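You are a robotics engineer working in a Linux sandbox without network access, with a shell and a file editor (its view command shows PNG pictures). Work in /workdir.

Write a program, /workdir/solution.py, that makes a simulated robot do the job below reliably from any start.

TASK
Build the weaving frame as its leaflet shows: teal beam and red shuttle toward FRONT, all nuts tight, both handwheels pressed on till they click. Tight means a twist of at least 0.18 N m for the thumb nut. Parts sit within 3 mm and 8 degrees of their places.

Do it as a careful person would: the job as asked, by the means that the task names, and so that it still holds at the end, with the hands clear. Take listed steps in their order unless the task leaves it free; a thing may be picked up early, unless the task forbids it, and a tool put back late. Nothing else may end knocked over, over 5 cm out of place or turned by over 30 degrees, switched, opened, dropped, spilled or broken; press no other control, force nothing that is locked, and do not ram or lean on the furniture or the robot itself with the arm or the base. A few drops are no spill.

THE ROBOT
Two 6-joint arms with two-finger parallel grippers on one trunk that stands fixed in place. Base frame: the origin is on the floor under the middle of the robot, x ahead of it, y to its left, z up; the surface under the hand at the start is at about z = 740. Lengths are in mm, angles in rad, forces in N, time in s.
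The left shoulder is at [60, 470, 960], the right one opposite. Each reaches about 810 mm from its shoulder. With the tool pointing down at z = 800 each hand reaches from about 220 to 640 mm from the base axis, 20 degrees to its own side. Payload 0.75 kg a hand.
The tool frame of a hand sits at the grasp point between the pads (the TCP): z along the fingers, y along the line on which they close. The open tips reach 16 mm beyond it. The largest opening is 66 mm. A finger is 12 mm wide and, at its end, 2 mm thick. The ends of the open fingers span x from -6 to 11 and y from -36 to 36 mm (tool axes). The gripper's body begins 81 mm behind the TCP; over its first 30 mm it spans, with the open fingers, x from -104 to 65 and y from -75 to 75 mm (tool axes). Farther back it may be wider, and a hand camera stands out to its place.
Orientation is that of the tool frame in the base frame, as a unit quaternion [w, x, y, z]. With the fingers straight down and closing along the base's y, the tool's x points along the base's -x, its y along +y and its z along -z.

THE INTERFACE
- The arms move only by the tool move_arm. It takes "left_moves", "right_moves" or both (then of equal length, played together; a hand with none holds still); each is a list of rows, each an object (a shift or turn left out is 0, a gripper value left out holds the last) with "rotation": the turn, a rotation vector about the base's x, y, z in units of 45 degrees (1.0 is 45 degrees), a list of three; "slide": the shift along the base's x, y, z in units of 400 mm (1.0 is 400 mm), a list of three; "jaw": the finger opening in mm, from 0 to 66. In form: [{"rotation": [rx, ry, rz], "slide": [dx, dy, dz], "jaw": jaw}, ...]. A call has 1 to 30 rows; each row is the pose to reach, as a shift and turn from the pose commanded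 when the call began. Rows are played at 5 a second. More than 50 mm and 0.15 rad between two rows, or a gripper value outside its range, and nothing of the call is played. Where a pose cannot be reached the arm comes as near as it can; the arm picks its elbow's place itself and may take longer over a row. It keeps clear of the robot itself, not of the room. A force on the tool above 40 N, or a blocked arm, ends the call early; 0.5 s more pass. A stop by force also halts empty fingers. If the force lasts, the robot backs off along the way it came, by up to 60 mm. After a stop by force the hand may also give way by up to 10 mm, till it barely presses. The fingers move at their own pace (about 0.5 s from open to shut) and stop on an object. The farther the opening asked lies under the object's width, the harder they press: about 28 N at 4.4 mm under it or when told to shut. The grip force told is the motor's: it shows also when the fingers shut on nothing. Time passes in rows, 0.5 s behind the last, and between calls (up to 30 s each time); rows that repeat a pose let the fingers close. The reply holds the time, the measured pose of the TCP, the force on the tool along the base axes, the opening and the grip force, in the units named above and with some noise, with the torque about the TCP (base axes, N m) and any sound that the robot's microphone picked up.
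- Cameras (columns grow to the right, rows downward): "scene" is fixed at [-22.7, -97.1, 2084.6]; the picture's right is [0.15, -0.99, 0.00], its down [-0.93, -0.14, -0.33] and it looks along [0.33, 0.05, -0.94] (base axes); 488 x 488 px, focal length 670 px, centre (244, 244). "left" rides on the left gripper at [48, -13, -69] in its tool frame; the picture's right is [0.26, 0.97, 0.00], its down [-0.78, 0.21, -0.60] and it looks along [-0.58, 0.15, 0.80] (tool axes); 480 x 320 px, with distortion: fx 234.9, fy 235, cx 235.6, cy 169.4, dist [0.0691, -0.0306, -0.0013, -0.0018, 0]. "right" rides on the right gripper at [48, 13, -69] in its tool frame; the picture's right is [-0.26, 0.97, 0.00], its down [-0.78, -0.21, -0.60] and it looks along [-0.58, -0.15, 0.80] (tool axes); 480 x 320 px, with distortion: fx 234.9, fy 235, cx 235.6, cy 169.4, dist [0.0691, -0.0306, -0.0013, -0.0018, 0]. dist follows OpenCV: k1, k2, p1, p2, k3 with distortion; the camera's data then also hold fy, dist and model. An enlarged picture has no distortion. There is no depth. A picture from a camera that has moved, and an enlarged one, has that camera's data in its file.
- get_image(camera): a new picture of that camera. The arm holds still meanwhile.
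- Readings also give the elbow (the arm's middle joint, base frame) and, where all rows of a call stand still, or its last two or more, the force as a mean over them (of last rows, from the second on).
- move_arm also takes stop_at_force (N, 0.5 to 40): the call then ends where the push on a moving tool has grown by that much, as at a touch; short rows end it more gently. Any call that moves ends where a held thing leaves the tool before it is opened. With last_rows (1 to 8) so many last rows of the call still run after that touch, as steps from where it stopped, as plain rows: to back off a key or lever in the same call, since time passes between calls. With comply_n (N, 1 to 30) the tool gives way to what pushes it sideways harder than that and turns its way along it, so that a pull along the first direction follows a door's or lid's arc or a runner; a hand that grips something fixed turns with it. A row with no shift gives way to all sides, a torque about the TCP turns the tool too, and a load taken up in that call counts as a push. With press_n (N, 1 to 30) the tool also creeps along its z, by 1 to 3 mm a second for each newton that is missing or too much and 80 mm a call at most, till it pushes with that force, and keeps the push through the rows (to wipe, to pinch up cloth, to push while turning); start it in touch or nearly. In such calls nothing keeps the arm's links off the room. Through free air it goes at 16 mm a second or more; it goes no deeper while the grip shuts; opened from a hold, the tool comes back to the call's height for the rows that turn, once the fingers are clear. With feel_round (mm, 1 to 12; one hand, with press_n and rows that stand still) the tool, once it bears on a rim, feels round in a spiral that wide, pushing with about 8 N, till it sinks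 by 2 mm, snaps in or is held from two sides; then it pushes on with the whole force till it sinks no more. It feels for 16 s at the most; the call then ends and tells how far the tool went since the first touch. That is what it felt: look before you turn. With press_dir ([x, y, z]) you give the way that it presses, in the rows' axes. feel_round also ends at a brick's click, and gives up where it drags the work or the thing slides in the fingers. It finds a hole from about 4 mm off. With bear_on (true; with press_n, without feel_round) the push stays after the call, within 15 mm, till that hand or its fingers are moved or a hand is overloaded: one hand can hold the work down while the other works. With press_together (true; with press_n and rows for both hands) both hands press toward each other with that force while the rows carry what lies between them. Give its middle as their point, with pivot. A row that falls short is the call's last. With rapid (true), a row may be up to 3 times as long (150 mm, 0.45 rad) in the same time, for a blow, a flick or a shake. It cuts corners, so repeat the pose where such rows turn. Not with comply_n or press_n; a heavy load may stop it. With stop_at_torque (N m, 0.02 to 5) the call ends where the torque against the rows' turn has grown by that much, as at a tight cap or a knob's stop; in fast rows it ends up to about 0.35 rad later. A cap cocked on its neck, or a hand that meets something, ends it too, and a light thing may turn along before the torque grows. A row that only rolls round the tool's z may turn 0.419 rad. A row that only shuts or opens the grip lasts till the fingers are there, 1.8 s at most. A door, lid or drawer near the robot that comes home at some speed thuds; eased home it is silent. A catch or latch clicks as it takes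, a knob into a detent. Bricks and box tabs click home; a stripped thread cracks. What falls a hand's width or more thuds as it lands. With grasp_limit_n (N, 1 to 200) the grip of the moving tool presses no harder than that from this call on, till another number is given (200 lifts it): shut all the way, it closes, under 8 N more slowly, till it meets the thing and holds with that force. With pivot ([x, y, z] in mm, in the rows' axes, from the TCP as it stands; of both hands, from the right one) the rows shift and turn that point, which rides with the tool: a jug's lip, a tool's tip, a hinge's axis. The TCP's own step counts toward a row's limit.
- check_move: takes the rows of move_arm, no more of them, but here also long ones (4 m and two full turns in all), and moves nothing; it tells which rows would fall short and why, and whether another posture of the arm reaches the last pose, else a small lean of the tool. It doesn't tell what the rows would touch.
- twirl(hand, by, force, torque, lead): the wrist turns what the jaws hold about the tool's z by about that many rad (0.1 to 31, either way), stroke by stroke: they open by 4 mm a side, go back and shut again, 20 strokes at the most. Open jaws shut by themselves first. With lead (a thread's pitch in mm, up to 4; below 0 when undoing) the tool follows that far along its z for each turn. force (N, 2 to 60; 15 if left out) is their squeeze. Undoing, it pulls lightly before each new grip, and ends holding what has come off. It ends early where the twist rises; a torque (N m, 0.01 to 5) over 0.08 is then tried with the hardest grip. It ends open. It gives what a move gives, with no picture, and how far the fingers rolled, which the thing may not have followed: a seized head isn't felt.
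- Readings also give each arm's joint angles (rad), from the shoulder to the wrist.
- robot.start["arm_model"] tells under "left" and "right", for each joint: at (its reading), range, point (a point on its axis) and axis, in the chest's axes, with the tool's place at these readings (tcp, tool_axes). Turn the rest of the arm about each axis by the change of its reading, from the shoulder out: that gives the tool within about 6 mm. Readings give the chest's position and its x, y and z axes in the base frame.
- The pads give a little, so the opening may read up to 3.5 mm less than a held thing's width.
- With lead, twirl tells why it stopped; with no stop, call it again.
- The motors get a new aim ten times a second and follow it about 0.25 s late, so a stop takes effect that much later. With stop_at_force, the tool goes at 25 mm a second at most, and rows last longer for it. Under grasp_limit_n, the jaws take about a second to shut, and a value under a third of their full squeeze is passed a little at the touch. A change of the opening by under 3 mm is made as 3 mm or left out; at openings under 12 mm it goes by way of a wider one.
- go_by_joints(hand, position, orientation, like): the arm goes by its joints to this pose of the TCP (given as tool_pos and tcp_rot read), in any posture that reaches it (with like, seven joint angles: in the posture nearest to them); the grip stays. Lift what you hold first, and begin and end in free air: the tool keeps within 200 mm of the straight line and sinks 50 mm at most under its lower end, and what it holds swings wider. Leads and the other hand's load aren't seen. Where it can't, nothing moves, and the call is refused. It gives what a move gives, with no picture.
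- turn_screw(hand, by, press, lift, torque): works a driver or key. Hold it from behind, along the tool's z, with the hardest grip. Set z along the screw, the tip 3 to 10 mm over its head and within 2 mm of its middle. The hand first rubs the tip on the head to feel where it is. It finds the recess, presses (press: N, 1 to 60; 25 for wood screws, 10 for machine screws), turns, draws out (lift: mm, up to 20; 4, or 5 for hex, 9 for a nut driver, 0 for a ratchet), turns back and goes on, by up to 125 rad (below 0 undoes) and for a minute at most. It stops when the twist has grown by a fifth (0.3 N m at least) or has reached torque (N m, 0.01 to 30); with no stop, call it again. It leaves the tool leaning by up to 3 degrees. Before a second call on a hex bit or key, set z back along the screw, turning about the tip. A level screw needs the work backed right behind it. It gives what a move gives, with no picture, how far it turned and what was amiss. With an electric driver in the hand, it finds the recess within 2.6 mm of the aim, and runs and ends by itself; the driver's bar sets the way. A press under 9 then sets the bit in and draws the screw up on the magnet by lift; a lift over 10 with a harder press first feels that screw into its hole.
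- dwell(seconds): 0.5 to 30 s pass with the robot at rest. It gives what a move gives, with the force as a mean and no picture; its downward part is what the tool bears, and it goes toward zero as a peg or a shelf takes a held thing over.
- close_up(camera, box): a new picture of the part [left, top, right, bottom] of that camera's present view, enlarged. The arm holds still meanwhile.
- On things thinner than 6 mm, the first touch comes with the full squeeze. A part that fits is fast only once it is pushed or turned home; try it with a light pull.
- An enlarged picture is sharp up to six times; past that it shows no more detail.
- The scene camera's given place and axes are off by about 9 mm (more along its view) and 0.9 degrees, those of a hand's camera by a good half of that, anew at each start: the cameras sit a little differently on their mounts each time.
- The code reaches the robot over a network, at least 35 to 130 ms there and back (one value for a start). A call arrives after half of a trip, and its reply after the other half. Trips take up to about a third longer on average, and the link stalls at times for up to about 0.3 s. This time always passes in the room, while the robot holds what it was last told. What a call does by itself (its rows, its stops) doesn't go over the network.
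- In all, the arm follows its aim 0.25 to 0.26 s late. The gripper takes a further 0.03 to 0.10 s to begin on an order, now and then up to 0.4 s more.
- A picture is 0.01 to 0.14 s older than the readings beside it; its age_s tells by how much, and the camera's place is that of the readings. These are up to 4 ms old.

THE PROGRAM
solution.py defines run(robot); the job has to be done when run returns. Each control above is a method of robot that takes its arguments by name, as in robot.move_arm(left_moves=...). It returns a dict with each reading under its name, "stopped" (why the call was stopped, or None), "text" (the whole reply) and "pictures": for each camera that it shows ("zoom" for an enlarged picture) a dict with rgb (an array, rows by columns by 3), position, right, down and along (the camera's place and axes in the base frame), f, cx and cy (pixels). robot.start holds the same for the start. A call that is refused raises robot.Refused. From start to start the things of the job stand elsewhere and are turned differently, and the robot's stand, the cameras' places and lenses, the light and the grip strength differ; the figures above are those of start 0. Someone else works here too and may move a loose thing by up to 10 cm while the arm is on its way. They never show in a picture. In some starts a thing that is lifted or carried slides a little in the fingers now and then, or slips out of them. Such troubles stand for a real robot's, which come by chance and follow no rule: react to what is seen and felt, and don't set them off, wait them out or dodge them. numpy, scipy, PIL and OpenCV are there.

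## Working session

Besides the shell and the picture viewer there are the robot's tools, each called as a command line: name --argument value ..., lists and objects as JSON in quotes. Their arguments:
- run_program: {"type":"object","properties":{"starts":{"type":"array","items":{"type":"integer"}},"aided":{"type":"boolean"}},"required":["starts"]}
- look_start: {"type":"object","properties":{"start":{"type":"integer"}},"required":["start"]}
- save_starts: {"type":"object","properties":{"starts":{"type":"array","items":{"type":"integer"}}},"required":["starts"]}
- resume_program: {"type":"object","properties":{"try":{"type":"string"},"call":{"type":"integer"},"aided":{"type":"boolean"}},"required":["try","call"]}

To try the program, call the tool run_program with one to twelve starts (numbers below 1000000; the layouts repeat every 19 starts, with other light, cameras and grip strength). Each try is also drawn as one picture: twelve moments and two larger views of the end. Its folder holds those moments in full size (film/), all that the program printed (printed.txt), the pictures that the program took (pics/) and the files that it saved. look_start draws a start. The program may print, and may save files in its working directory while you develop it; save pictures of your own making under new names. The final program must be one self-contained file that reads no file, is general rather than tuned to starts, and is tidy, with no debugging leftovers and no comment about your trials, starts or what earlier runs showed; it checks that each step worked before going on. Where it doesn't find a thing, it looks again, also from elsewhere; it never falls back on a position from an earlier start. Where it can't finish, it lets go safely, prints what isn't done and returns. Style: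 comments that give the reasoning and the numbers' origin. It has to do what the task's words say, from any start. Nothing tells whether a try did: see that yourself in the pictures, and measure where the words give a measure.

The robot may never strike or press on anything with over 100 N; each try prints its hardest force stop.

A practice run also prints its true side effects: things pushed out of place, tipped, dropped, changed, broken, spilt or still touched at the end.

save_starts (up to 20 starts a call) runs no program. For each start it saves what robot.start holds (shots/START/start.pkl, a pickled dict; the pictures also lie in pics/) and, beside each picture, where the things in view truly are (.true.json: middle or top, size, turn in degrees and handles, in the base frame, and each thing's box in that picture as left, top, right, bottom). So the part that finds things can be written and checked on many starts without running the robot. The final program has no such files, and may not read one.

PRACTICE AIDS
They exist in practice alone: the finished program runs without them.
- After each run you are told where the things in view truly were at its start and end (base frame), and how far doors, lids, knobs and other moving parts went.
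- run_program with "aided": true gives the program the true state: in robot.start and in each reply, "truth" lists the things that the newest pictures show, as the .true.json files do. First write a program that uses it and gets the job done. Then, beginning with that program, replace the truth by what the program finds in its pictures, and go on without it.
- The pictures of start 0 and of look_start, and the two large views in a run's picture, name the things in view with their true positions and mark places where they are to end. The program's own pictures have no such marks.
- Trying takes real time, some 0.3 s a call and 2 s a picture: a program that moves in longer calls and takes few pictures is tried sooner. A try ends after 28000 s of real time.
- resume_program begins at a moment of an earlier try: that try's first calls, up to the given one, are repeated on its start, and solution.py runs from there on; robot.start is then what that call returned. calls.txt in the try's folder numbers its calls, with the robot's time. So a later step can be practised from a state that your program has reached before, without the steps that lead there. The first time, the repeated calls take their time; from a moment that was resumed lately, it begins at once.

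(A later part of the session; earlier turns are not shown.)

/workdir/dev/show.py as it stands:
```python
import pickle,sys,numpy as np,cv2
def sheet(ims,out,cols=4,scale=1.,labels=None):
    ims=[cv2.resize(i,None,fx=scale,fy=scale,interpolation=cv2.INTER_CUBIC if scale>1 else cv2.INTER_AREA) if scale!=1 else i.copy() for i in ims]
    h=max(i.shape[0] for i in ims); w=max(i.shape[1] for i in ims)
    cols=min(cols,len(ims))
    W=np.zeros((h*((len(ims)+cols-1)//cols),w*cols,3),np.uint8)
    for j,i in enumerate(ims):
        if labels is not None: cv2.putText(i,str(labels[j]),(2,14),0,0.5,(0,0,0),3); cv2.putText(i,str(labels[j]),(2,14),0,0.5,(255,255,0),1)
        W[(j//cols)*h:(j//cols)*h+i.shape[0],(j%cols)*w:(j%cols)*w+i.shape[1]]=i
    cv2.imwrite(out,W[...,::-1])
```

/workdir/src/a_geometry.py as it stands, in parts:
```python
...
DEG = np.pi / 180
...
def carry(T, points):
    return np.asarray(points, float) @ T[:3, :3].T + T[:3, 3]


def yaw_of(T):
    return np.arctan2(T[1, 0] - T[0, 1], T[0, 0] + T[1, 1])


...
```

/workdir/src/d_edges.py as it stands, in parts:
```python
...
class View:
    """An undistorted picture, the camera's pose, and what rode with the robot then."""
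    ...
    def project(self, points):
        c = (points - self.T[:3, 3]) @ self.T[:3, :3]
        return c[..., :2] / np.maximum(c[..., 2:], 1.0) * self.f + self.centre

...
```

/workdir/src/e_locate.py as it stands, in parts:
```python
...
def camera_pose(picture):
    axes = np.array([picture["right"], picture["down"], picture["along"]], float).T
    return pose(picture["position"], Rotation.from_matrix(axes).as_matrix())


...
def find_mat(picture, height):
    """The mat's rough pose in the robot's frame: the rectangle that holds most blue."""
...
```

```bash
cd /workdir; cat src/n_job.py; cat dev/devlog.py; cat dev/core.py
```

```text
# ======================================================================================
# The job: the leaflet's steps in their order, and carrying on when one goes wrong.
# ======================================================================================

MAX_FAILURES = 14


class Job(Dragging):
    def __init__(self, robot):
        super().__init__(robot)
        self.failures = 0
        self.settled = False  # whether the frame stands where it is to stand for the next part

    def places_for(self, part, heights, count):
        """Parking places. They stay the same from plan to plan, so that a relay keeps to its way."""
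        return parking_places(part.name, heights, self.base.T, np.random.default_rng(self.failures), count)

    @property
    def due(self):
        """The seats of the present step that are not done."""
        waiting = [seat for seat in self.seats if not seat.done]
        return [seat for seat in waiting if seat.step == waiting[0].step]

    def best_move(self, relays):
        """The cheapest move toward a due seat, or None. A part in the hand comes first, and
        parts near the frame are used up early, since they hem it in."""
        held = [part for part in self.loose if part.holder is not None]
        moves, places = [], {}
        for part in held or self.loose:
            seats = [seat for seat in self.due if seat.name == part.name and seat.part is None]
            seats = [seat for seat in seats if self.at_seat(part, seat)] or seats
            if not seats:
                continue
            if relays and part.name not in places:
                places[part.name] = self.places_for(part, self.heights(), 50)
            move = plan_move(self, part, seats, *places.get(part.name, ()))
            moves += [move] * bool(np.isfinite(move.cost))
        return min(moves, default=None, key=lambda move: move.cost + np.linalg.norm(
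            move.part.middle - self.base.middle) / 400)

    def clearing_move(self, part, tracks=()):
        """The cheapest move that parks a part away from the frame's tracks, or None."""
        swept = [(self.base.shape, T) for track in tracks for T in track]
        places, prices = self.places_for(part, self.heights([part], swept), 60)
        if not places:
            return None
        prices += [max(280 - abs(T[1, 3]), 0) / 100 for T in places]
        move = plan_move(self, part, [], places, prices)
        return move if np.isfinite(move.cost) else None

    def carry_out(self, move):
        arm, part, seat = move.arm, move.part, move.seat
        log('MOVE', part.name, arm.name, move.cost, 'to', seat.T[:2, 3] if seat else move.goal[:3, 3], 'lean', move.grasp[:3, 2])  #DEV
        self.grudges[part, arm, move.number] += 0.5  # should the move fail, another is tried
        if part.holder is None:
            self.take(move)
        if seat is None:
            self.park(move)
        else:
            seat.tried = True
            self.balks.append((arm, seat, self.base.T))
            self.fit_in(move)
            self.balks.pop()
        self.grudges[part, arm, move.number] -= 0.5

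    def fit_in(self, move):
        if move.part.name == "wheel":
            return self.push_on(move)
        opening, witness = self.insert(move)
        if move.part.name == "nut":
            return self.start_nut(move.arm, move.seat)
        self.let_go(move.arm, opening)
        self.confirm(witness, move.part, move.seat)

    def serves_at(self, T, blockers):
        """Whether a due seat can be served with the frame there and those parts out of the way."""
        kept = [part.T for part in self.parts]
        self.put_frame(T)
        for part in blockers:
            part.T = self.spare_pose(part)
        serves = bool(self.best_move(False) or self.best_move(True))
        for part, T in zip(self.parts, kept):
            part.T = T
        return serves

    def spare_pose(self, part):
        """A stand-in for the place where a part will be parked: by the nearer front corner."""
        return shift(*(np.array([-120, np.copysign(320, part.middle[1])]) - part.middle[:2])) @ part.T

    def make_way(self, stuck=(), thorough=False):
        """No part can go straight to its seat: relays one, clears the way or drags the frame."""
        planner, relay = DragPlanner(self, stuck), self.best_move(True)
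        # A drag ends some 4 mm and 2 degrees off its plan.
        errors = [np.zeros(6)] if thorough else [np.r_[4, 0, 0, 0, 0, yaw] for yaw in both(2 * DEG)]
        for stand in planner.stands(90 if thorough else 30):
            blockers = [part for k, part in enumerate(planner.movable) if stand.blockers & 2 << k]
            if not stand.legs:
                if relay is not None:
                    break
                continue
            heights = self.heights(self.frame + self.aboard + blockers)
            grips = [planner.grip_for(leg, heights) for leg in stand.legs]
            if None in grips or not all(self.serves_at(nudge(stand.T, error), blockers) for error in errors):
                continue
            tracks = [planner.track(leg) for leg in stand.legs]
            log('PLAN', [(round(t[-1, 0, 3]), round(t[-1, 1, 3]), round(yaw_of(t[-1]) / DEG)) for t in tracks], [p.name for p in blockers], stand.score)  #DEV
            if not blockers:
                self.settled = len(tracks) == 1
                return self.drag(*grips[0], tracks[0])
            move = next(filter(None, (self.clearing_move(part, tracks) for part in blockers)), None)
            return self.make_way((*stuck, *blockers), thorough) if move is None else self.carry_out(move)
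        if relay is not None:
            self.settled = True
            return self.carry_out(relay)
        if not thorough:
            return self.make_way(stuck, True)
        raise Trouble(f"no way to bring the {self.due[0].name} to its place")

    def advance(self):
        for seat in self.due:
            if seat.part is not None:
                return self.tighten(seat)
        move = self.best_move(False) or self.settled and self.best_move(True)
        self.settled = bool(move) and move.seat is None
        return self.carry_out(move) if move else self.make_way()

    def withdraw(self, arm):
        """Frees a hand that is down among the parts, and takes it up. Returns the place
        where it lost its load, if it did."""
        arm.ease()
        if np.linalg.norm(arm.force) > 8:
            arm.sense()
            arm.ease()
        part, place = arm.load, None
        if part is not None and arm.opening < GRASPS[part.name].widths[part.grasp] - 4.5:
            place = part.middle * (1, 1, 0)
            part.T = part.holder = arm.load = None
        elif part is not None and part.name == "side" and any(
                (np.abs(carry(inverse(self.base.T @ seat.T), part.world[:3, 3])) < (5, 5, 54)).all()
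                for seat in self.due):
            self.release(arm, 0)  # deep on its studs, it would take the frame up with it
        for k in range(3):
            if self.heights().clear(arm.tool[None], arm.outline(), 12.0)[0]:
                break
            if arm.load is None and k == 0:
                arm.grip(arm.opening + 8)
            arm.home_in(backed_off(arm.tool, HOVER), 8, 2)
        return place

    def take_stock(self, place, suspect=None):
        """Looks whether the parts round a place are where they were. Returns the view."""
        view = self.look_at(place, 210)
        for part in self.parts[1:]:
            doubted = part is suspect or part.seat is None and part.T is not None and (
                np.linalg.norm((part.middle - place)[:2]) < 130)
            if not doubted or part.holder is not None or part.T is None:
                continue
            if view is not None and self.measure([part], [view], doubt_at_rest(part), 6):
                continue
            close = self.look_at(part.middle, 170, 45)
            if close is None or not self.measure([part], [close], doubt_of(3, 3, 6, 6), 30):
                self.unseat(part)
                part.T = None
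        return view

    def recover(self, trouble):
        """Gets the hands clear and brings what is known of the bench up to date."""
        place, suspect = trouble.place, trouble.suspect
        for arm in sorted(self.arms, key=lambda arm: arm.load is None):
            lost = self.withdraw(arm)
            place = place if lost is None else lost
        self.find_frame()
        if suspect is not None and suspect.T is not None and suspect is not self.base:
            if suspect.holder is None:
                place = suspect.middle
            else:
                self.find_load(suspect.holder)
        view = None if place is None else self.take_stock(place, suspect)
        self.find_all(self.parts, [view] * (view is not None), place)
        for part in self.frame[1:]:
            if not self.at_seat(part, part.seat):
                self.unseat(part)
        for part, seat in itertools.product(self.loose, self.due):
            # A wheel counts only once it has been heard to click.
            if (part.name == seat.name != "wheel" and part.holder is None and seat.part is None
                    and self.at_seat(part, seat)):
                self.put_in(part, seat)

    def find_load(self, arm):
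        """Looks for a part that has swung far in the fingers, against a plain background."""
        self.rest(arm)
        self.measure_load(arm, [arm.look()], 2.5)

    def inspect(self):
        """A last look at every part in its seat, from nearer by where it does not show."""
        self.find_frame()
        views = [self.look_at(self.base.middle + EZ * 30, 220, heading) for heading in (-50, 50)]
        views = [view for view in views if view is not None]
        for seat in self.seats:
            if not self.sits(seat.part, seat, views):
                self.confirm(None, seat.part, seat)

    def build(self):
        """Returns whether the frame was finished."""
        trouble = None
        for _ in range(150):
            try:
                if not self.surveyed:
                    self.survey()
                elif trouble is not None:
                    self.recover(trouble)
                trouble = None
                checkpoint(self)  #DEV
                if not self.due:
                    self.inspect()
                    return True
                self.advance()
            except (Trouble, ArithmeticError, LookupError, ValueError, self.robot.Refused) as error:
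                print(f"Trouble: {error}.")
                log('TROUBLE', str(error), '' if isinstance(error, Trouble) else __import__('traceback').format_exc())  #DEV
                checkpoint(self)  #DEV
                trouble = error if isinstance(error, Trouble) else Trouble(str(error))
                self.failures += 1
                if self.failures > MAX_FAILURES:
                    break
        return False

    def stand_down(self):
        """Sets down whatever the hands hold, and takes them away from the work."""
        for arm in sorted(self.arms, key=lambda arm: arm.load is not None):
            for step in (self.withdraw, self.put_down, self.rest):
                try:
                    step(arm)
                except Trouble as error:
                    print(f"Trouble: {error}.")

    def put_down(self, arm):
        if arm.load is not None:
            move = self.clearing_move(arm.load)
            if move is None:
                raise Trouble(f"there is no place to set the {arm.load.name} down")
            self.park(move)


def run(robot):
    job = Job(robot)
    job = Job(_Counted(robot)); _LOG['bench'] = job  #DEV
    job.unfold()
    finished = job.build()
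    job.stand_down()
    undone = [seat.name for seat in job.seats if not seat.done]
    log('END', finished, undone)  #DEV
    print("The weaving frame is built." if finished else f"Not done: {', '.join(undone) or 'the last check'}.")
import pickle as _pk, time as _tm, os as _os
np.set_printoptions(suppress=True,linewidth=200)
_LOGF=open('log.txt','w'); _T0=_tm.time(); _LOG=dict(n=0,calls=0,clock=0.,last=None)
def log(*a,view=None):
    if view is not None:
        _LOG['n']+=1; view.number=_LOG['n']; a=(f'#{view.number}',)+a
        _os.makedirs('views',exist_ok=True)
        b=_LOG.get('bench')
        _pk.dump(dict(rgb=cv2.imencode('.png',np.clip(np.rint(view.rgb/view.tint),0,255).astype(np.uint8))[1],tint=view.tint,f=view.f,centre=view.centre,T=view.T,
          things=[(t.name,t.T) for t in b.things if t.holder is None] if b else [],
          riders=[(t.name,T,2*t.shape.solids[1].corners[0,1] if t.name=='fingers' else None) for t,T in view.riders]),open(f'views/{view.number:03d}.pkl','wb'))
    print(f'[{_LOG["calls"]} {_LOG["clock"]:.0f}s {_tm.time()-_T0:.0f}]',*[round(float(x),2) if isinstance(x,(float,np.floating)) else np.round(x,2) if isinstance(x,np.ndarray) else x for x in a],flush=True,file=_LOGF)
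class _Counted:
    def __init__(s,r): s.r=r; s.start=r.start; s.Refused=r.Refused
    def __getattr__(s,k):
        def f(**kw):
            if _tm.time()-_T0>_LOG.get('limit',7000): log('OUT OF TIME'); raise RuntimeError('dev time limit')
            rep=getattr(s.r,k)(**kw); _LOG['calls']+=1; _LOG['clock']=rep.get('clock',_LOG['clock']); _LOG['last']=rep
            odd=[l for l in rep['text'].splitlines() if l.strip() and 'joints allow' not in l and 'stops so far' not in l and not l.startswith(('left_','right_','chest','clock'))]
            if k not in('close_up','check_move') and (rep.get('stopped') or odd): log('   >>',repr(rep.get('stopped')),' | '.join(odd)[:400])
            return rep
        return f
def checkpoint(b):
    _os.makedirs('state',exist_ok=True)
    d=dict(calls=_LOG['calls'],parts=[{k:(v.name if k=='holder' and v else b.seats.index(v) if k=='seat' and v else v) for k,v in p.__dict__.items() if k!='shape'} for p in b.parts],
      arms=[dict(model=a.model.__dict__,aim=a.aim,bias=a.bias,tint=a.tint,q=a.q) for a in b.arms],
      done=[s.done for s in b.seats],tried=[s.tried for s in b.seats],
      extra={k:v for k,v in b.__dict__.items() if isinstance(v,(np.ndarray,int,float))})
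    _pk.dump(d,open(f'state/{_LOG["calls"]}.pkl','wb')); log('CHECKPOINT',_LOG['calls'])
def restore(cls,robot,path):
    d=_pk.load(open(path,'rb')); robot.start['pictures']={'scene':None}
    g=globals(); old=g['find_mat']; g['find_mat']=lambda *a:pose((480,0,749)); b=cls(robot); g['find_mat']=old
    for a,s in zip(b.arms,d['arms']):
        a.model.__dict__.update(s['model']); a.aim,a.bias,a.tint,a.q=s['aim'],s['bias'],s['tint'],s['q']
        pass
    for p,s in zip(b.parts,d['parts']):
        p.__dict__.update(s)
        if p.T is not None: p.T=pose(p.T[:3,3],Rotation.from_matrix(p.T[:3,:3]).as_matrix())
        if p.holder: p.holder=[a for a in b.arms if a.name==p.holder][0]; p.holder.load=p
        if p.seat is not None: p.seat=b.seats[p.seat]; p.seat.part=p
    for s,f in zip(b.seats,d.get('done',[s.part is not None for s in b.seats])): s.done=f
    for s,f in zip(b.seats,d.get('tried',[])): s.tried=f
    g['_T0']=_tm.time()
    b.surveyed=True; b.__dict__.update(d['extra']); _LOG['calls']=d['calls']; _LOG['bench']=b
    return b
import sys,os,pickle,time,json,glob
sys.path.insert(0,'/workdir/dev')
for f in sorted(glob.glob('/workdir/src/*.py')): exec(compile(open(f).read(),f,'exec'))
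np.set_printoptions(suppress=True,linewidth=200)
def log(*a,view=None): print(*[round(float(x),2) if isinstance(x,(float,np.floating)) else np.round(x,2) if isinstance(x,np.ndarray) else x for x in a])
from show import sheet
campose=camera_pose; VERBOSE=False
def load_view(path):
    d=pickle.load(open(path,'rb')); d['rgb']=cv2.imdecode(d['rgb'],1) if d['rgb'].ndim<3 else d['rgb']; v=View(dict(rgb=d['rgb'],f=d['f'],cx=d['centre'][0]+.5,cy=d['centre'][1]+.5),d['T'],d['tint'])
    v.riders=[(Thing(n,fingers_shape(w) if n=='fingers' else BODY if n=='body' else SHAPES[n],T),T) for n,T,w in d['riders']]; v.things=[Thing(n,SHAPES[n],T) for n,T in d.get('things',[])]; return v
def overlay(view,things,sc=2,only=None,gain=1):
    im=cv2.resize(np.clip(view.rgb*gain,0,255).astype(np.uint8),None,fx=sc,fy=sc,interpolation=cv2.INTER_CUBIC)
    st=view.stage(things)
    for t,_ in st:
        if only and t.name not in only or t.name in('table','body'): continue
        e=Edges(view,st,t,1.5,spacing=4./sc)
        if not e.count: continue
        off,w=e.nearest(np.zeros(e.count),1.3)
        for (u,v),ww in zip(view.project(e.points),w):
            cv2.circle(im,(int(round(((u+.5)*sc-.5)*16)),int(round(((v+.5)*sc-.5)*16))),12,(0,255,0) if ww>.25 else (255,0,255),-1,cv2.LINE_AA,4)
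    return im
```

save_starts --starts '[62,71,200,201,202,203,204,205,206,207,208,209,210,211,212,213,214,215,216,217]'

```text
shots/62: start.pkl, pics/000_scene.true.json, pics/000_right.true.json, pics/000_left.true.json
shots/71: start.pkl, pics/000_scene.true.json, pics/000_right.true.json, pics/000_left.true.json
shots/200: start.pkl, pics/000_scene.true.json, pics/000_right.true.json, pics/000_left.true.json
shots/201: start.pkl, pics/000_scene.true.json, pics/000_right.true.json, pics/000_left.true.json
shots/202: start.pkl, pics/000_scene.true.json, pics/000_right.true.json, pics/000_left.true.json
shots/203: start.pkl, pics/000_scene.true.json, pics/000_right.true.json, pics/000_left.true.json
shots/204: start.pkl, pics/000_scene.true.json, pics/000_right.true.json, pics/000_left.true.json
shots/205: start.pkl, pics/000_scene.true.json, pics/000_right.true.json, pics/000_left.true.json
shots/206: start.pkl, pics/000_scene.true.json, pics/000_right.true.json, pics/000_left.true.json
shots/207: start.pkl, pics/000_scene.true.json, pics/000_right.true.json, pics/000_left.true.json
shots/208: start.pkl, pics/000_scene.true.json, pics/000_right.true.json, pics/000_left.true.json
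shots/209: start.pkl, pics/000_scene.true.json, pics/000_right.true.json, pics/000_left.true.json
shots/210: start.pkl, pics/000_scene.true.json, pics/000_right.true.json, pics/000_left.true.json
shots/211: start.pkl, pics/000_scene.true.json, pics/000_right.true.json, pics/000_left.true.json
shots/212: start.pkl, pics/000_scene.true.json, pics/000_right.true.json, pics/000_left.true.json
shots/213: start.pkl, pics/000_scene.true.json, pics/000_right.true.json, pics/000_left.true.json
shots/214: start.pkl, pics/000_scene.true.json, pics/000_right.true.json, pics/000_left.true.json
shots/215: start.pkl, pics/000_scene.true.json, pics/000_right.true.json, pics/000_left.true.json
shots/216: start.pkl, pics/000_scene.true.json, pics/000_right.true.json, pics/000_left.true.json
shots/217: start.pkl, pics/000_scene.true.json, pics/000_right.true.json, pics/000_left.true.json
```

```bash
cd /workdir; cat src/h_arm.py src/c_kinematics.py; ls shots
```

```text
# ======================================================================================
# Moving an arm. Paths are lists of joint readings, one for each row of move_arm.
# ======================================================================================

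# Limits with room for slack and zero errors; they also keep elbow and wrist from going
# straight, where the controller loses its way.
SAFE_LOW = np.array([-1.5, -1.5, 0.45, -2.0, 0.35, -2.98])
SAFE_HIGH = np.array([2.2, 1.19, 2.9, 2.0, 2.1, 2.98])
# The controller keeps the hand 29 mm off the edge (x, z) of the arms' plate, by check_move.
PLATE_EDGE, PLATE_MARGIN = np.array([152.0, 831.0]), 31.0
HAND_CORNERS = np.r_[BODY.corners, list(itertools.product((-2, 8), both(35), [FINGER_TIP]))]
# N m for each rad that a joint's aim leads, from the forces read with the hand held fast.
STIFFNESS = np.array([83.0, 240.0, 245.0, 50.0, 100.0, 30.0])
RUB = 4.0  # N; the frame slides at 9
WIDEST = 66.0
WHOLE_PICTURE = [0, 0, 480, 320]
# In some postures an arm is a millimetre or two off its calibration.
POSTURE_DOUBT = np.diag([0.8 ** 2] * 3 + [0.002 ** 2] * 3)


def slack(q):
    """A joint sags under the arm's weight and sticks till its aim is well ahead. The lead
    (aim less reading) at the middle of that band and the band's half width, as measured
    by reversing each joint in many postures."""
    return (np.array([0, -12 - 13 * q[1], -9.5, 8 * q[3], 0, 0]) / 1000,
            np.array([4.3, 9.5 + 6.5 * q[1], 8.5, 3, 2.4, 6]) / 1000)


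class Trouble(Exception):
    """A step did not come out as it should. A thing or a place may be named that is in doubt."""

    def __init__(self, message, suspect=None, place=None):
        super().__init__(message)
        self.suspect, self.place = suspect, place


class Arm:
    def __init__(self, robot, name, stand):
        self.robot, self.name = robot, name
        self.side = 1 if name == "left" else -1
        self.model = Calibration(self.side, stand, nominal_mount(self.side))
        self.other = self.load = self.tint = None
        self.heard = []
        self.bias = pose()  # what the last picture added to the calibration, for moves near by
        self.read(robot.start)
        self.aim = self.q + slack(self.q)[0]  # the robot does not tell it, so it is reckoned

    def read(self, reply):
        # The robot lists a dummy third joint. Its angles come in steps of 1.5 mrad; the
        # tool's place comes in steps of 0.1 mm, and refines them.
        q = np.delete(np.array(reply[self.name + "_joint angles"], float), 2)
        rotation = Rotation.from_quat(np.roll(reply[self.name + "_tcp_rot"], -1)).as_matrix()
        T = links(self.side, q)[3]
        slopes = gap(T, links(self.side, q + 1e-5 * np.eye(6))[3]) / 1e-5
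        weighted = slopes / np.repeat([0.05, 0.0006], 3) ** 2
        self.q = q + np.linalg.solve(weighted @ slopes.T + np.eye(6) / 0.0005 ** 2,
                                     weighted @ gap(T, pose(reply[self.name + "_tool_pos"], rotation)))
        self.opening = reply[self.name + "_width"]
        self.force, self.torque = (self.model.stand()[:3, :3] @ reply[self.name + key]
                                   for key in ("_ft_force", "_wrist_torque"))

    def sense(self):
        """After a stop, the robot has moved its aim. The force and the torque that it reads
        come from the motors, and so tell how far each aim leads."""
        self.aim = self.q + slack(self.q)[0] - self.leads(np.zeros(3), self.force, self.torque)

    def slopes(self, point):
        """How a point of the tool frame shifts, and the tool turns, with each joint."""
        tools = self.bias @ self.model.tool(np.r_[[self.q], self.q + 1e-5 * np.eye(6)]) @ pose(point)
        return gap(tools[0], tools[1:]).T / 1e-5

    def leads(self, point, force, torque=np.zeros(3)):
        """The joints are springs: how far their aims have to lead, so that a point of the tool
        frame pushes with that force, and in no other direction."""
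        slopes = self.slopes(point)
        return (force @ slopes[:3] / 1000 + torque @ slopes[3:]) / STIFFNESS

    @property
    def tool(self):
        return self.bias @ self.model.tool(self.q)

    @property
    def shoulder(self):
        return carry(self.model.stand(), SHOULDER * (1, self.side, 1))

    def spare(self, q):
        """How far these readings stay inside the arm's limits, in rad. Toward the plate that
        carries the arms, 150 mm count as one."""
        _, elbow, wrist, tool = links(self.side, q)
        forearm = carry(self.model.stand(), np.linspace(elbow[..., :3, 3], wrist[..., :3, 3], 6))
        fouls = ((forearm[..., 0] > CUPBOARD[0] - 20) & (forearm[..., 1] < CUPBOARD[1] + 20)).any(0)
        hand = HAND_CORNERS @ tool[..., [0, 2], :3].swapaxes(-1, -2) + tool[..., None, [0, 2], 3]
        off_plate = np.linalg.norm((hand - PLATE_EDGE).clip(0), axis=-1).min(-1) - PLATE_MARGIN
        return np.minimum(np.minimum(q - SAFE_LOW, SAFE_HIGH - q).min(-1), off_plate / 150) - 9 * fouls

    def reaches(self, poses):
        return self.spare(self.model.joints(poses))

    def outline(self):
        """Points on the hand and its load, in the tool frame."""
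        parts = [BODY_SKIN, finger_points(self.opening)]
        if self.load is not None:
            parts.append(carry(self.load.T, SKINS[self.load.name]))
        return np.concatenate(parts)

    def off_other(self, poses, points):
        """How near these points of the tool frame come to the other hand, at each pose."""
        T = inverse(self.other.tool) @ poses
        moved = points[::3] @ T[:, :3, :3].swapaxes(1, 2) + T[:, None, :3, 3]
        beyond = [np.maximum(solid.corners.min(0) - moved, moved - solid.corners.max(0)).clip(0)
                  for solid in BODY.solids + fingers_shape(self.other.opening).solids]
        return np.linalg.norm(beyond, axis=-1).min((0, 2))

    def off_other_arm(self, q):
        """How near the middle lines of the two forearms and wrists come, at these readings."""
        def spine(arm, q):
            _, elbow, wrist, tool = (T[..., :3, 3] for T in links(arm.side, q))
            return np.r_[np.linspace(elbow, wrist, 5), np.linspace(wrist, tool, 5)[1:3]]

        return np.linalg.norm(spine(self, q)[:, :, None] - spine(self.other, self.other.q), axis=3).min((0, 2))

    def riders(self, tool):
        riders = [(Thing("fingers", fingers_shape(self.opening)), tool)]
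        return riders + ([] if self.load is None else [(self.load, tool @ self.load.T)])

    def rows(self, aims, jaw=None):
        steps = gap(links(self.side, self.aim)[3], links(self.side, np.array(aims))[3])
        self.aim = aims[-1]
        grip = {} if jaw is None else {"jaw": float(np.clip(jaw, 0, WIDEST))}
        return [{"slide": list(step[:3] / 400), "rotation": list(step[3:] / (np.pi / 4)), **grip}
                for step in steps]

    def listen(self, reply):
        for line in reply["text"].splitlines():
            if line.startswith("heard"):
                self.heard += re.findall("snap|click|pop", line)
        return reply

    def note(self, reply):
        """Takes in a reply's readings for both arms."""
        for arm in (self, self.other):
            arm.read(reply)
        return self.listen(reply)

    def play(self, aims, jaw=None, others=(), **options):
        """Runs through these aims, in as many calls as it takes, unless a call is stopped.
        The other arm's aims, if there are any, are played together with them."""
        arms = {self: aims, self.other: others} if len(others) else {self: aims}
        for first in range(0, len(aims), 30):
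            before = {arm: arm.aim for arm in arms}
            rows = {arm.name + "_moves": arm.rows(some[first:first + 30], jaw) for arm, some in arms.items()}
            try:
                reply = self.note(self.robot.move_arm(**rows, **options))
            except self.robot.Refused as refusal:
                for arm in arms:
                    arm.aim = before[arm]
                raise Trouble(f"a move was refused: {refusal}") from None
            if reply["stopped"] or "out of reach" in reply["text"]:
                for arm in arms:
                    arm.sense()
            if reply["stopped"]:
                break
        return reply

    def aims(self, path, edge=None):
        """Aims for a path: each joint is led to the edge of its band, the way it is going.
        Also returns the edges at the end."""
        middle, half = slack(self.q)
        edge = (self.aim - self.q - middle) / half if edge is None else edge
        edge, last, aims = np.clip(edge, -1, 1), self.q, []
        for q in path:
            edge, last = np.clip(edge + (q - last) / 0.003, -1, 1), q
            middle, half = slack(q)
            aims.append(q + middle + edge * half)
        return aims, edge

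    def follow(self, path, jaw=None):
        """Runs a path through free air."""
        (aims, edge), start = self.aims(path), self.q
        # An arm that has been pushed away may stand more than a row's length off its aim.
        aims[:1] = np.linspace(self.aim, aims[0], 2 + int(np.abs(aims[0] - self.aim).max() / 0.07))[1:]
        reply = self.play(aims, jaw)
        # Near full stretch, the controller falls behind its rows.
        if not reply["stopped"] and size_of(gap(*links(self.side, np.array([self.q, path[-1]]))[3]))[0] > 5:
            log('   lagging', gap(self.tool, self.bias @ self.model.tool(path[-1])) * [1, 1, 1, 1e3, 1e3, 1e3], self.q)  #DEV
            reply = self.play([self.aim] * 5)
        if not reply["stopped"] and np.linalg.norm(self.force * (1, 1, 2)) < 16:
            # A joint that has come along freely is at its band's edge; that corrects the reckoning.
            middle, half = slack(self.q)
            self.aim = np.where(np.abs(self.q - start) > 0.006, self.q + middle + edge * half, self.aim)
        log('   follow', self.name, len(path), gap(self.tool, self.bias @ self.model.tool(path[-1])) * [1, 1, 1, 1e3, 1e3, 1e3], self.force)  #DEV
        return reply

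    def paced(self, knots, pace):
        """A path through joint knots, eased at both ends. pace: mm a row at the most; a turn
        of 0.1 rad counts as 36 mm, which keeps rows within 50 mm and 0.15 rad."""
        knots = np.array([self.q] + list(knots))
        fine = np.concatenate([np.linspace(a, b, 2 + int(np.abs(b - a).max() / 0.03))[1:]
                               for a, b in zip(knots, knots[1:])])
        fine = np.r_[[self.q], fine]
        tools = links(self.side, fine)[3]
        steps = gap(tools[:-1], tools[1:])
        lengths = np.maximum(np.linalg.norm(steps[:, :3], axis=1),
                             360 * np.linalg.norm(steps[:, 3:], axis=1)) + 1e-9
        way = np.r_[0, np.cumsum(lengths)]
        count = int(np.ceil(way[-1] / pace)) + 2 * (way[-1] > 12)
        speeds = np.minimum(np.minimum(np.arange(count) + 1, count - np.arange(count)) / 2.5, 1)
        marks = np.cumsum(speeds) / speeds.sum() * way[-1]
        return np.stack([np.interp(marks, way, column) for column in fine.T], 1)

    def straight(self, *poses):
        """Joint knots along straight lines through these tool poses."""
        knots = []
        for start, end in zip((self.tool,) + poses, poses):
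            step = gap(start, end)
            shares = np.linspace(0, 1, 2 + int(max(size_of(step)) / 8))[1:]
            knots += [nudge(start, step * share) for share in shares]
        return self.model.joints(inverse(self.bias) @ np.array(knots))

    def line(self, *poses, pace=20.0):
        return self.follow(self.paced(self.straight(*poses), pace))

    def jog(self, change, rows=1):
        """Adds to the aim of each joint."""
        return self.play(np.linspace(self.aim, self.aim + change, rows + 1)[1:])

    @property
    def rolled(self):
        """The hand's turn about its own axis, clockwise as seen from behind."""
        return -self.side * self.q[5]

    def roll(self, by):
        return self.jog(-self.side * by * np.eye(6)[5], int(abs(by) / 0.4) + 1)

    def ease(self):
        """Takes the aim back to where the arm is, so that it stops pushing."""
        change = self.q + slack(self.q)[0] - self.aim
        return self.jog(change, 3 + int(np.abs(change).max() / 0.04))

    def home_in(self, T, within=2.5, tries=4):
        """Corrects the pose till the readings put the tool that near. Returns the miss."""
        for _ in range(tries):
            far, turned = size_of(gap(self.tool, T))
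            if far < within and turned < within / 2:
                break
            self.line(T)
        return size_of(gap(self.tool, T))[0]

    def fine(self, point, steps):
        """Joint changes that shift a point of the tool frame, and turn the tool about the
        upright, by steps of (x, y, z, turn). Waist and elbow stick within 3 to 4 mm, so they
        are left alone: the shoulder sets the height, and the light wrist does the rest."""
        free = np.eye(6)[[1, 3, 4, 5]]
        return steps @ np.linalg.inv(self.slopes(point)[[0, 1, 2, 5]] @ free.T).T @ free

    def steer(self, T, point, rise=False):
        """One fine step that brings a point of the tool frame, and the tool's turn about the
        upright, to where they are at pose T."""
        miss = gap(self.tool @ pose(point), T @ pose(point))[[0, 1, 2, 5]]
        log('   steer', gap(self.tool @ pose(point), T @ pose(point)) * [1, 1, 1, 1e3, 1e3, 1e3], 1e3 * (self.aim - self.q), self.force)  #DEV
        miss[2] = miss[2] if rise else min(miss[2], 0)
        change = self.fine(point, miss * (0.7, 0.7, 0.8, 0.7))  # the wrist creeps on a little
        # To reverse, the shoulder's aim has to cross its whole band first.
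        middle, half = slack(self.q)
        lead, way = (self.aim - self.q - middle)[1], -np.sign(miss[2])
        if lead * way < 0 and abs(miss[2]) > 0.1:
            change[1] += 0.8 * way * half[1] - lead
        return self.jog(change)

    def feel_in(self, point, way, wag=0.0, calls=3):
        """The load stands on the rim of its hole or slot. Pushes it lightly that way and rubs a
        point of the tool frame round in a spiral, its turns 0.7 mm apart, till it sinks. With
        wag, it also turns to and fro by so many rad for each mm. Returns whether it sank."""
        start, spot, (middle, half) = self.q, carry(self.tool, point), slack(self.q)
        across = unit(np.cross(way, (1, 1, 1)))
        across = np.array([across, np.cross(way, across)])
        for turns in np.linspace(0, 6, 73)[1:].reshape(3, -1, 1)[:calls]:
            angles, radii = 2 * np.pi * turns, 0.7 * turns
            steps = np.c_[radii * np.c_[np.cos(angles), np.sin(angles)] @ across,
                          wag * radii * np.sin(0.63 * angles)]
            onward = np.c_[-np.sin(angles), np.cos(angles)] @ across
            edges = np.clip(self.fine(point, np.c_[radii * onward + 0.6 * way, 0 * radii]) / 0.0006, -1, 1)
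            # The soft arm would only bend, were it not led on against the load's friction.
            forces = RUB * (way + 0.25 * np.minimum(radii, 1) * onward)
            self.play(start + self.fine(point, steps) + middle + edges * half + self.leads(point, forces))
            sunk = (carry(self.tool, point) - spot) @ way > 2.5
            log('  rubbed', radii[-1], carry(self.tool, point) - spot, steps[-1], self.force)  #DEV
            if sunk:
                break
        self.ease()
        return sunk

    def grip(self, opening):
        return self.play([self.aim], jaw=opening)

    def shoot(self, box=WHOLE_PICTURE):
        """An enlarged picture has no distortion, so even the whole view is taken as one."""
        return self.listen(self.robot.close_up(camera=self.name, box=list(box)))["pictures"]["zoom"]

    def look(self, picture=None):
        """A view from where the hand is, placed by the mat's grid where it shows. Every
        such view also improves the arm's calibration."""
        picture = self.shoot() if picture is None else picture
        # The camera's given pose is finer than the joint readings, which are rounded.
        self.q = joints_for(self.side, camera_pose(picture) @ inverse(nominal_mount(self.side)))
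        view = View(picture, self.model.camera(self.q), self.tint)
        self.tint, expected = view.tint, view.T
        spread = self.model.camera_doubt(self.q)
        doubt = None
        if np.trace(spread[3:, 3:]) < 0.012 ** 2:
            doubt = trace_grid(view, 25 * spread)
        if doubt is None and np.trace(spread[3:, 3:]) > 0.006 ** 2:
            view.T = guess_from_grid(view)
            doubt = trace_grid(view, np.diag([10.0 ** 2] * 3 + [0.05 ** 2] * 3))
            if doubt is not None and not self.model.poses:
                count_squares(view)
        miss = gap(expected, view.T)
        view.placed = doubt is not None and miss @ np.linalg.solve(spread + doubt, miss) < 120
        if view.placed:
            self.model.learn(self.q, view.T, doubt)
            expected = self.model.camera(self.q)
            share = POSTURE_DOUBT @ np.linalg.inv(POSTURE_DOUBT + doubt)
            self.bias = nudge(expected, share @ gap(expected, view.T)) @ inverse(expected)
        view.T = self.bias @ self.model.camera(self.q)
        view.riders = self.riders(self.tool) + self.other.riders(self.other.tool)
        view.riders.append((Thing("body", BODY), self.other.tool))
        log('look', self.name, view.placed, np.round(miss * [1, 1, 1, 1e3, 1e3, 1e3], 1), doubt is not None and round(float(miss @ np.linalg.solve(spread + doubt, miss))), view=view)  #DEV
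        return view

# ======================================================================================
# The arms' geometry, from robot.start["arm_model"] and the cameras' data.
# ======================================================================================

SHOULDER = np.array([60.0, 470.0, 960.0])  # the left one; the right is its mirror image
UPPER_ARM, FOREARM, HAND = np.array([60.0, 0.0, 300.0]), 300.0, 199.8
LOWEST = np.array([-3.054, -1.815, 0.035, -3.054, -1.83, -3.054])
HIGHEST = np.array([3.054, 1.2217, 3.107, 3.054, 2.2, 3.054])
CAMERA_AT = np.array([47.8, -13.0, -69.3])  # left camera in its tool frame
CAMERA_AXES = np.array([[0.2563, 0.9666, 0], [-0.7753, 0.2055, -0.5972], [-0.5772, 0.153, 0.8021]])


def hinge(axis, angles):
    """Turns about the y (1) or z (2) axis, one matrix for each angle."""
    a, b = (axis + 1) % 3, (axis + 2) % 3
    T = np.tile(np.eye(4), np.shape(angles) + (1, 1))
    T[..., a, a] = T[..., b, b] = np.cos(angles)
    T[..., b, a], T[..., a, b] = np.sin(angles), -np.sin(angles)
    return T


def links(side, q):
    """Shoulder, elbow, wrist and tool poses in the robot's frame; side is 1 for left."""
    shoulder = pose(SHOULDER * (1, side, 1)) @ hinge(2, -side * q[..., 0]) @ hinge(1, q[..., 1])
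    elbow = shoulder @ pose(UPPER_ARM) @ hinge(1, q[..., 2])
    wrist = elbow @ shift(z=FOREARM) @ hinge(2, -side * q[..., 3]) @ hinge(1, q[..., 4])
    return shoulder, elbow, wrist, wrist @ hinge(2, -side * q[..., 5]) @ shift(z=HAND)


def joints_for(side, T):
    """Joint angles, elbow up, for tool poses in the robot's frame. A pose that is too far
    away gives a nearly straight arm."""
    w = T[..., :3, 3] - T[..., :3, 2] * HAND - SHOULDER * (1, side, 1)
    heading, out = np.arctan2(w[..., 1], w[..., 0]), np.hypot(w[..., 0], w[..., 1])
    upper, crank = np.linalg.norm(UPPER_ARM), np.arctan2(UPPER_ARM[0], UPPER_ARM[2])
    cosine = ((w ** 2).sum(-1) - upper ** 2 - FOREARM ** 2) / (2 * upper * FOREARM)
    bend = np.arccos(np.clip(cosine, -1, 0.99))
    lift = (np.arctan2(out, w[..., 2]) - crank
            - np.arctan2(FOREARM * np.sin(bend), upper + FOREARM * np.cos(bend)))
    M = hinge(1, -lift - bend - crank) @ hinge(2, -heading) @ T
    return np.stack([-side * heading, lift, bend + crank,
                     -side * np.arctan2(M[..., 1, 2], M[..., 0, 2]),
                     np.arccos(np.clip(M[..., 2, 2], -1, 1)),
                     -side * np.arctan2(M[..., 2, 1], -M[..., 2, 0])], -1)


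def nominal_mount(side):
    axes = CAMERA_AXES * (1, side, 1) * np.array([[side], [1], [1]])
    return pose(CAMERA_AT * (1, side, 1), Rotation.from_matrix(axes.T).as_matrix())


class Calibration:
    """Where an arm's tool truly is, in the mat's frame, for given joint readings.

    Unknown are a zero error for each joint, the sag of three joints under the arm's
    weight, the robot's place by the mat and the camera's seat on the gripper. They are
    fitted anew to all camera poses that have been measured on the mat's grid."""

    SPREAD = np.r_[[0.04] * 6, [0.01] * 3, 30, 30, 4, 0.004, 0.004, 0.04, [0.4] * 3, [0.004] * 3]

    def __init__(self, side, stand, mount):
        self.side, self.first_stand, self.first_mount = side, stand, mount
        self.values = np.zeros(len(self.SPREAD))
        self.doubt = np.diag(self.SPREAD ** 2)
        self.readings, self.poses, self.weights = [], [], []

    def stand(self, values=None):
        values = self.values if values is None else values
        return nudge(self.first_stand, values[9:15])

    def mount(self, values=None):
        values = self.values if values is None else values
        return nudge(self.first_mount, values[15:])

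    def error(self, q, values=None):
        values = self.values if values is None else values
        upper = np.sin(q[..., 1] + 0.2)
        fore = np.sin(q[..., 1] + q[..., 2])
        hand = np.sin(q[..., 1] + q[..., 2] + q[..., 4])
        error = np.zeros(q.shape) + values[:6]
        error[..., 1] += values[6] * (upper + fore / 2 - 1.2)
        error[..., 2] += values[7] * (fore + hand / 4 - 1.0)
        error[..., 4] += values[8] * hand
        return error

    def tool(self, q, values=None):
        return self.stand(values) @ links(self.side, q + self.error(q, values))[3]

    def camera(self, q, values=None):
        return self.tool(q, values) @ self.mount(values)

    def joints(self, T):
        """The readings at which the tool truly has these poses."""
        true = joints_for(self.side, inverse(self.stand()) @ T)
        return true - self.error(true - self.error(true))

    def slopes(self, q):
        camera = self.camera(q)
        return np.stack([gap(camera, self.camera(q, self.values + step)) / 1e-5
                         for step in np.eye(len(self.values)) * 1e-5], -1)

    def camera_doubt(self, q):
        slopes = self.slopes(q)
        return slopes @ self.doubt @ slopes.T + MODEL_DOUBT

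    def learn(self, q, camera, doubt):
        self.readings.append(q)
        self.poses.append(camera)
        self.weights.append(np.linalg.inv(doubt + MODEL_DOUBT))
        q, poses, weights = (np.array(v) for v in (self.readings, self.poses, self.weights))
        for round_ in range(3):
            miss, slopes = gap(self.camera(q), poses), self.slopes(q)
            # After the first round, poses that disagree with the rest lose their say.
            odd = np.einsum("ni,nij,nj->n", miss, weights, miss) * (round_ > 0)
            weighted = (weights / (1 + odd / 40)[:, None, None]) @ slopes
            information = np.einsum("nia,nib->ab", weighted, slopes) + np.diag(self.SPREAD ** -2)
            push = np.einsum("nia,ni->a", weighted, miss) - self.values / self.SPREAD ** 2
            self.doubt = np.linalg.inv(information)
            self.values = self.values + self.doubt @ push


# What the fitted model leaves over: 0.3 mm and 0.1 degrees.
MODEL_DOUBT = np.diag([0.3 ** 2] * 3 + [0.0015 ** 2] * 3)
0
1
10
11
12
13
14
15
16
17
18
2
200
201
202
203
204
205
206
207
208
209
210
211
212
213
214
215
216
217
3
4
5
6
62
7
71
8
9
```

```bash
cd /workdir/dev; cat > t80.py <<'E'
from core import *
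ims=[]
for s in sys.argv[1:] or sorted(os.listdir('../shots'),key=int):
    st=pickle.load(open(f'../shots/{s}/start.pkl','rb'))
    pic=st['pictures']['scene']
    t0=time.time(); M=find_mat(pic,749.)
    tr=json.load(open(f'../shots/{s}/pics/000_scene.true.json'))
    if s=='62': print(json.dumps(tr)[:1500])
    v=View(pic,camera_pose(pic))
    print(s,None if M is None else (M[:2,3],round(yaw_of(M)/DEG)),'blue',v.blue.sum(),round(time.time()-t0,1))
    if s in('62','71','200'):
        im=pic['rgb'].copy(); b=np.dstack([v.blue*255]*3).astype(np.uint8)
        c=v.project(carry(M,[(a*169,b_*359,0) for a,b_ in((1,1),(1,-1),(-1,-1),(-1,1))]))
        cv2.polylines(im,[np.rint(c).astype(np.int32)],True,(255,0,0),1)
        ims.append(np.r_[im,b])
cv2.imwrite('/workdir/pics/a.png',np.concatenate(ims,1)[...,::-1])
E
python t80.py
```

```text
0 (array([480., -20.]), 0) blue 19793 0.3
1 (array([470., -85.]), 0) blue 20499 0.3
2 (array([415., -15.]), 0) blue 18028 0.2
3 (array([480., -10.]), 0) blue 20192 0.3
4 (array([405., -85.]), 0) blue 23082 0.2
5 (array([480.,  -5.]), -2) blue 14683 0.3
6 (array([480., -65.]), 0) blue 23021 0.3
7 (array([415.,  35.]), 0) blue 15931 0.3
8 (array([375.,  10.]), 0) blue 21575 0.2
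9 (array([435.,  30.]), -2) blue 17376 0.3
10 (array([430., -75.]), 0) blue 17476 0.3
11 (array([460.,  -5.]), 0) blue 17574 0.3
12 (array([425.,  25.]), 0) blue 20427 0.2
13 (array([ 500., -125.]), 0) blue 23716 0.3
14 (array([445.,  15.]), 0) blue 20458 0.3
15 (array([485.,  90.]), 0) blue 18383 0.2
16 (array([465.,  20.]), 0) blue 20786 0.3
17 (array([ 390., -105.]), 0) blue 19951 0.2
18 (array([ 355., -120.]), 0) blue 24346 0.2
{"time_s": 0.0, "things": [{"name": "frame base", "centre": [515.0, 20.0, 790.0], "size": [172.0, 230.0, 82.0], "yaw": -90.0, "tilt": 0, "foot_top_z": [749.0, 831.0], "box": [142, 218, 301, 351]}, {"name": "frame side", "centre": [520.0, 175.0, 771.0], "size": [20.0, 220.0, 45.0], "yaw": -91.0, "tilt": 0, "foot_top_z": [749.0, 794.0], "box": [131, 204, 239, 252]}, {"name": "frame side", "centre": [520.0, 237.0, 771.0], "size": [20.0, 220.0, 45.0], "yaw": -89.0, "tilt": 0, "foot_top_z": [749.0, 794.0], "box": [140, 196, 224, 235]}, {"name": "teal cloth beam", "centre": [507.0, -232.0, 771.0], "size": [27.0, 27.0, 175.0], "yaw": 0.0, "tilt": 90, "foot_top_z": [757.0, 785.0], "box": [260, 352, 331, 449]}, {"name": "cream warp beam", "centre": [573.0, -232.0, 771.0], "size": [27.0, 27.0, 175.0], "yaw": 0.0, "tilt": 90, "foot_top_z": [757.0, 785.0], "box": [296, 336, 370, 428]}, {"name": "bearing cap", "centre": [379.0, 399.0, 752.0], "size": [20.0, 56.0, 18.0], "yaw": -1.0, "tilt": 19, "foot_top_z": [734.0, 770.0]}, {"name": "bearing cap", "centre": [480.0, 372.0, 759.0], "size": [20.0, 56.0, 18.0], "yaw": 132.0, "tilt": 5, "foot_top_z": [747.0, 770.0]}, {"name": "bearing cap", "centre": [604.0, 390.0, 750.0], "size": [20.0, 56.0, 18.0], "yaw": -94.0, "tilt": 11, "foot_top_z": [740.0, 761.0]}, {"name": "bearing cap", "centre": [676.0, 301.0, 750.0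], "size": [20.0, 56.0, 18.0], "yaw": 11.0, "tilt": 90, "foot_top_z": [740.0, 760.0], "box": [227, 177, 239, 193]}, {"name": "heddle", 
62 (array([ 375., -410.]), -16) blue 26304 0.2
71 (array([435.,  15.]), -2) blue 23857 0.2
200 (array([440., -70.]), 0) blue 25852 0.2
201 (array([475., -40.]), -2) blue 17539 0.2
202 (array([435.,  15.]), -2) blue 17870 0.2
203 (array([ 455., -125.]), 0) blue 22171 0.2
204 (array([420.,   5.]), 0) blue 19859 0.2
205 (array([485.,  80.]), 2) blue 18764 0.2
206 (array([400.,  35.]), 0) blue 20281 0.2
207 (array([395., -90.]), 0) blue 23199 0.2
208 (array([ 375., -125.]), 0) blue 24190 0.2
209 (array([475., -45.]), 0) blue 17439 0.2
210 (array([485., -65.]), -2) blue 16335 0.2
211 (array([415., -30.]), 0) blue 18683 0.3
212 (array([475., -45.]), 0) blue 19608 0.3
213 (array([380., -70.]), 0) blue 22241 0.2
214 (array([480.,  20.]), 0) blue 20109 0.3
215 (array([465., -70.]), 0) blue 23308 0.2
216 (array([395.,  25.]), 0) blue 17939 0.2
217 (array([390.,  25.]), 0) blue 26110 0.2
```

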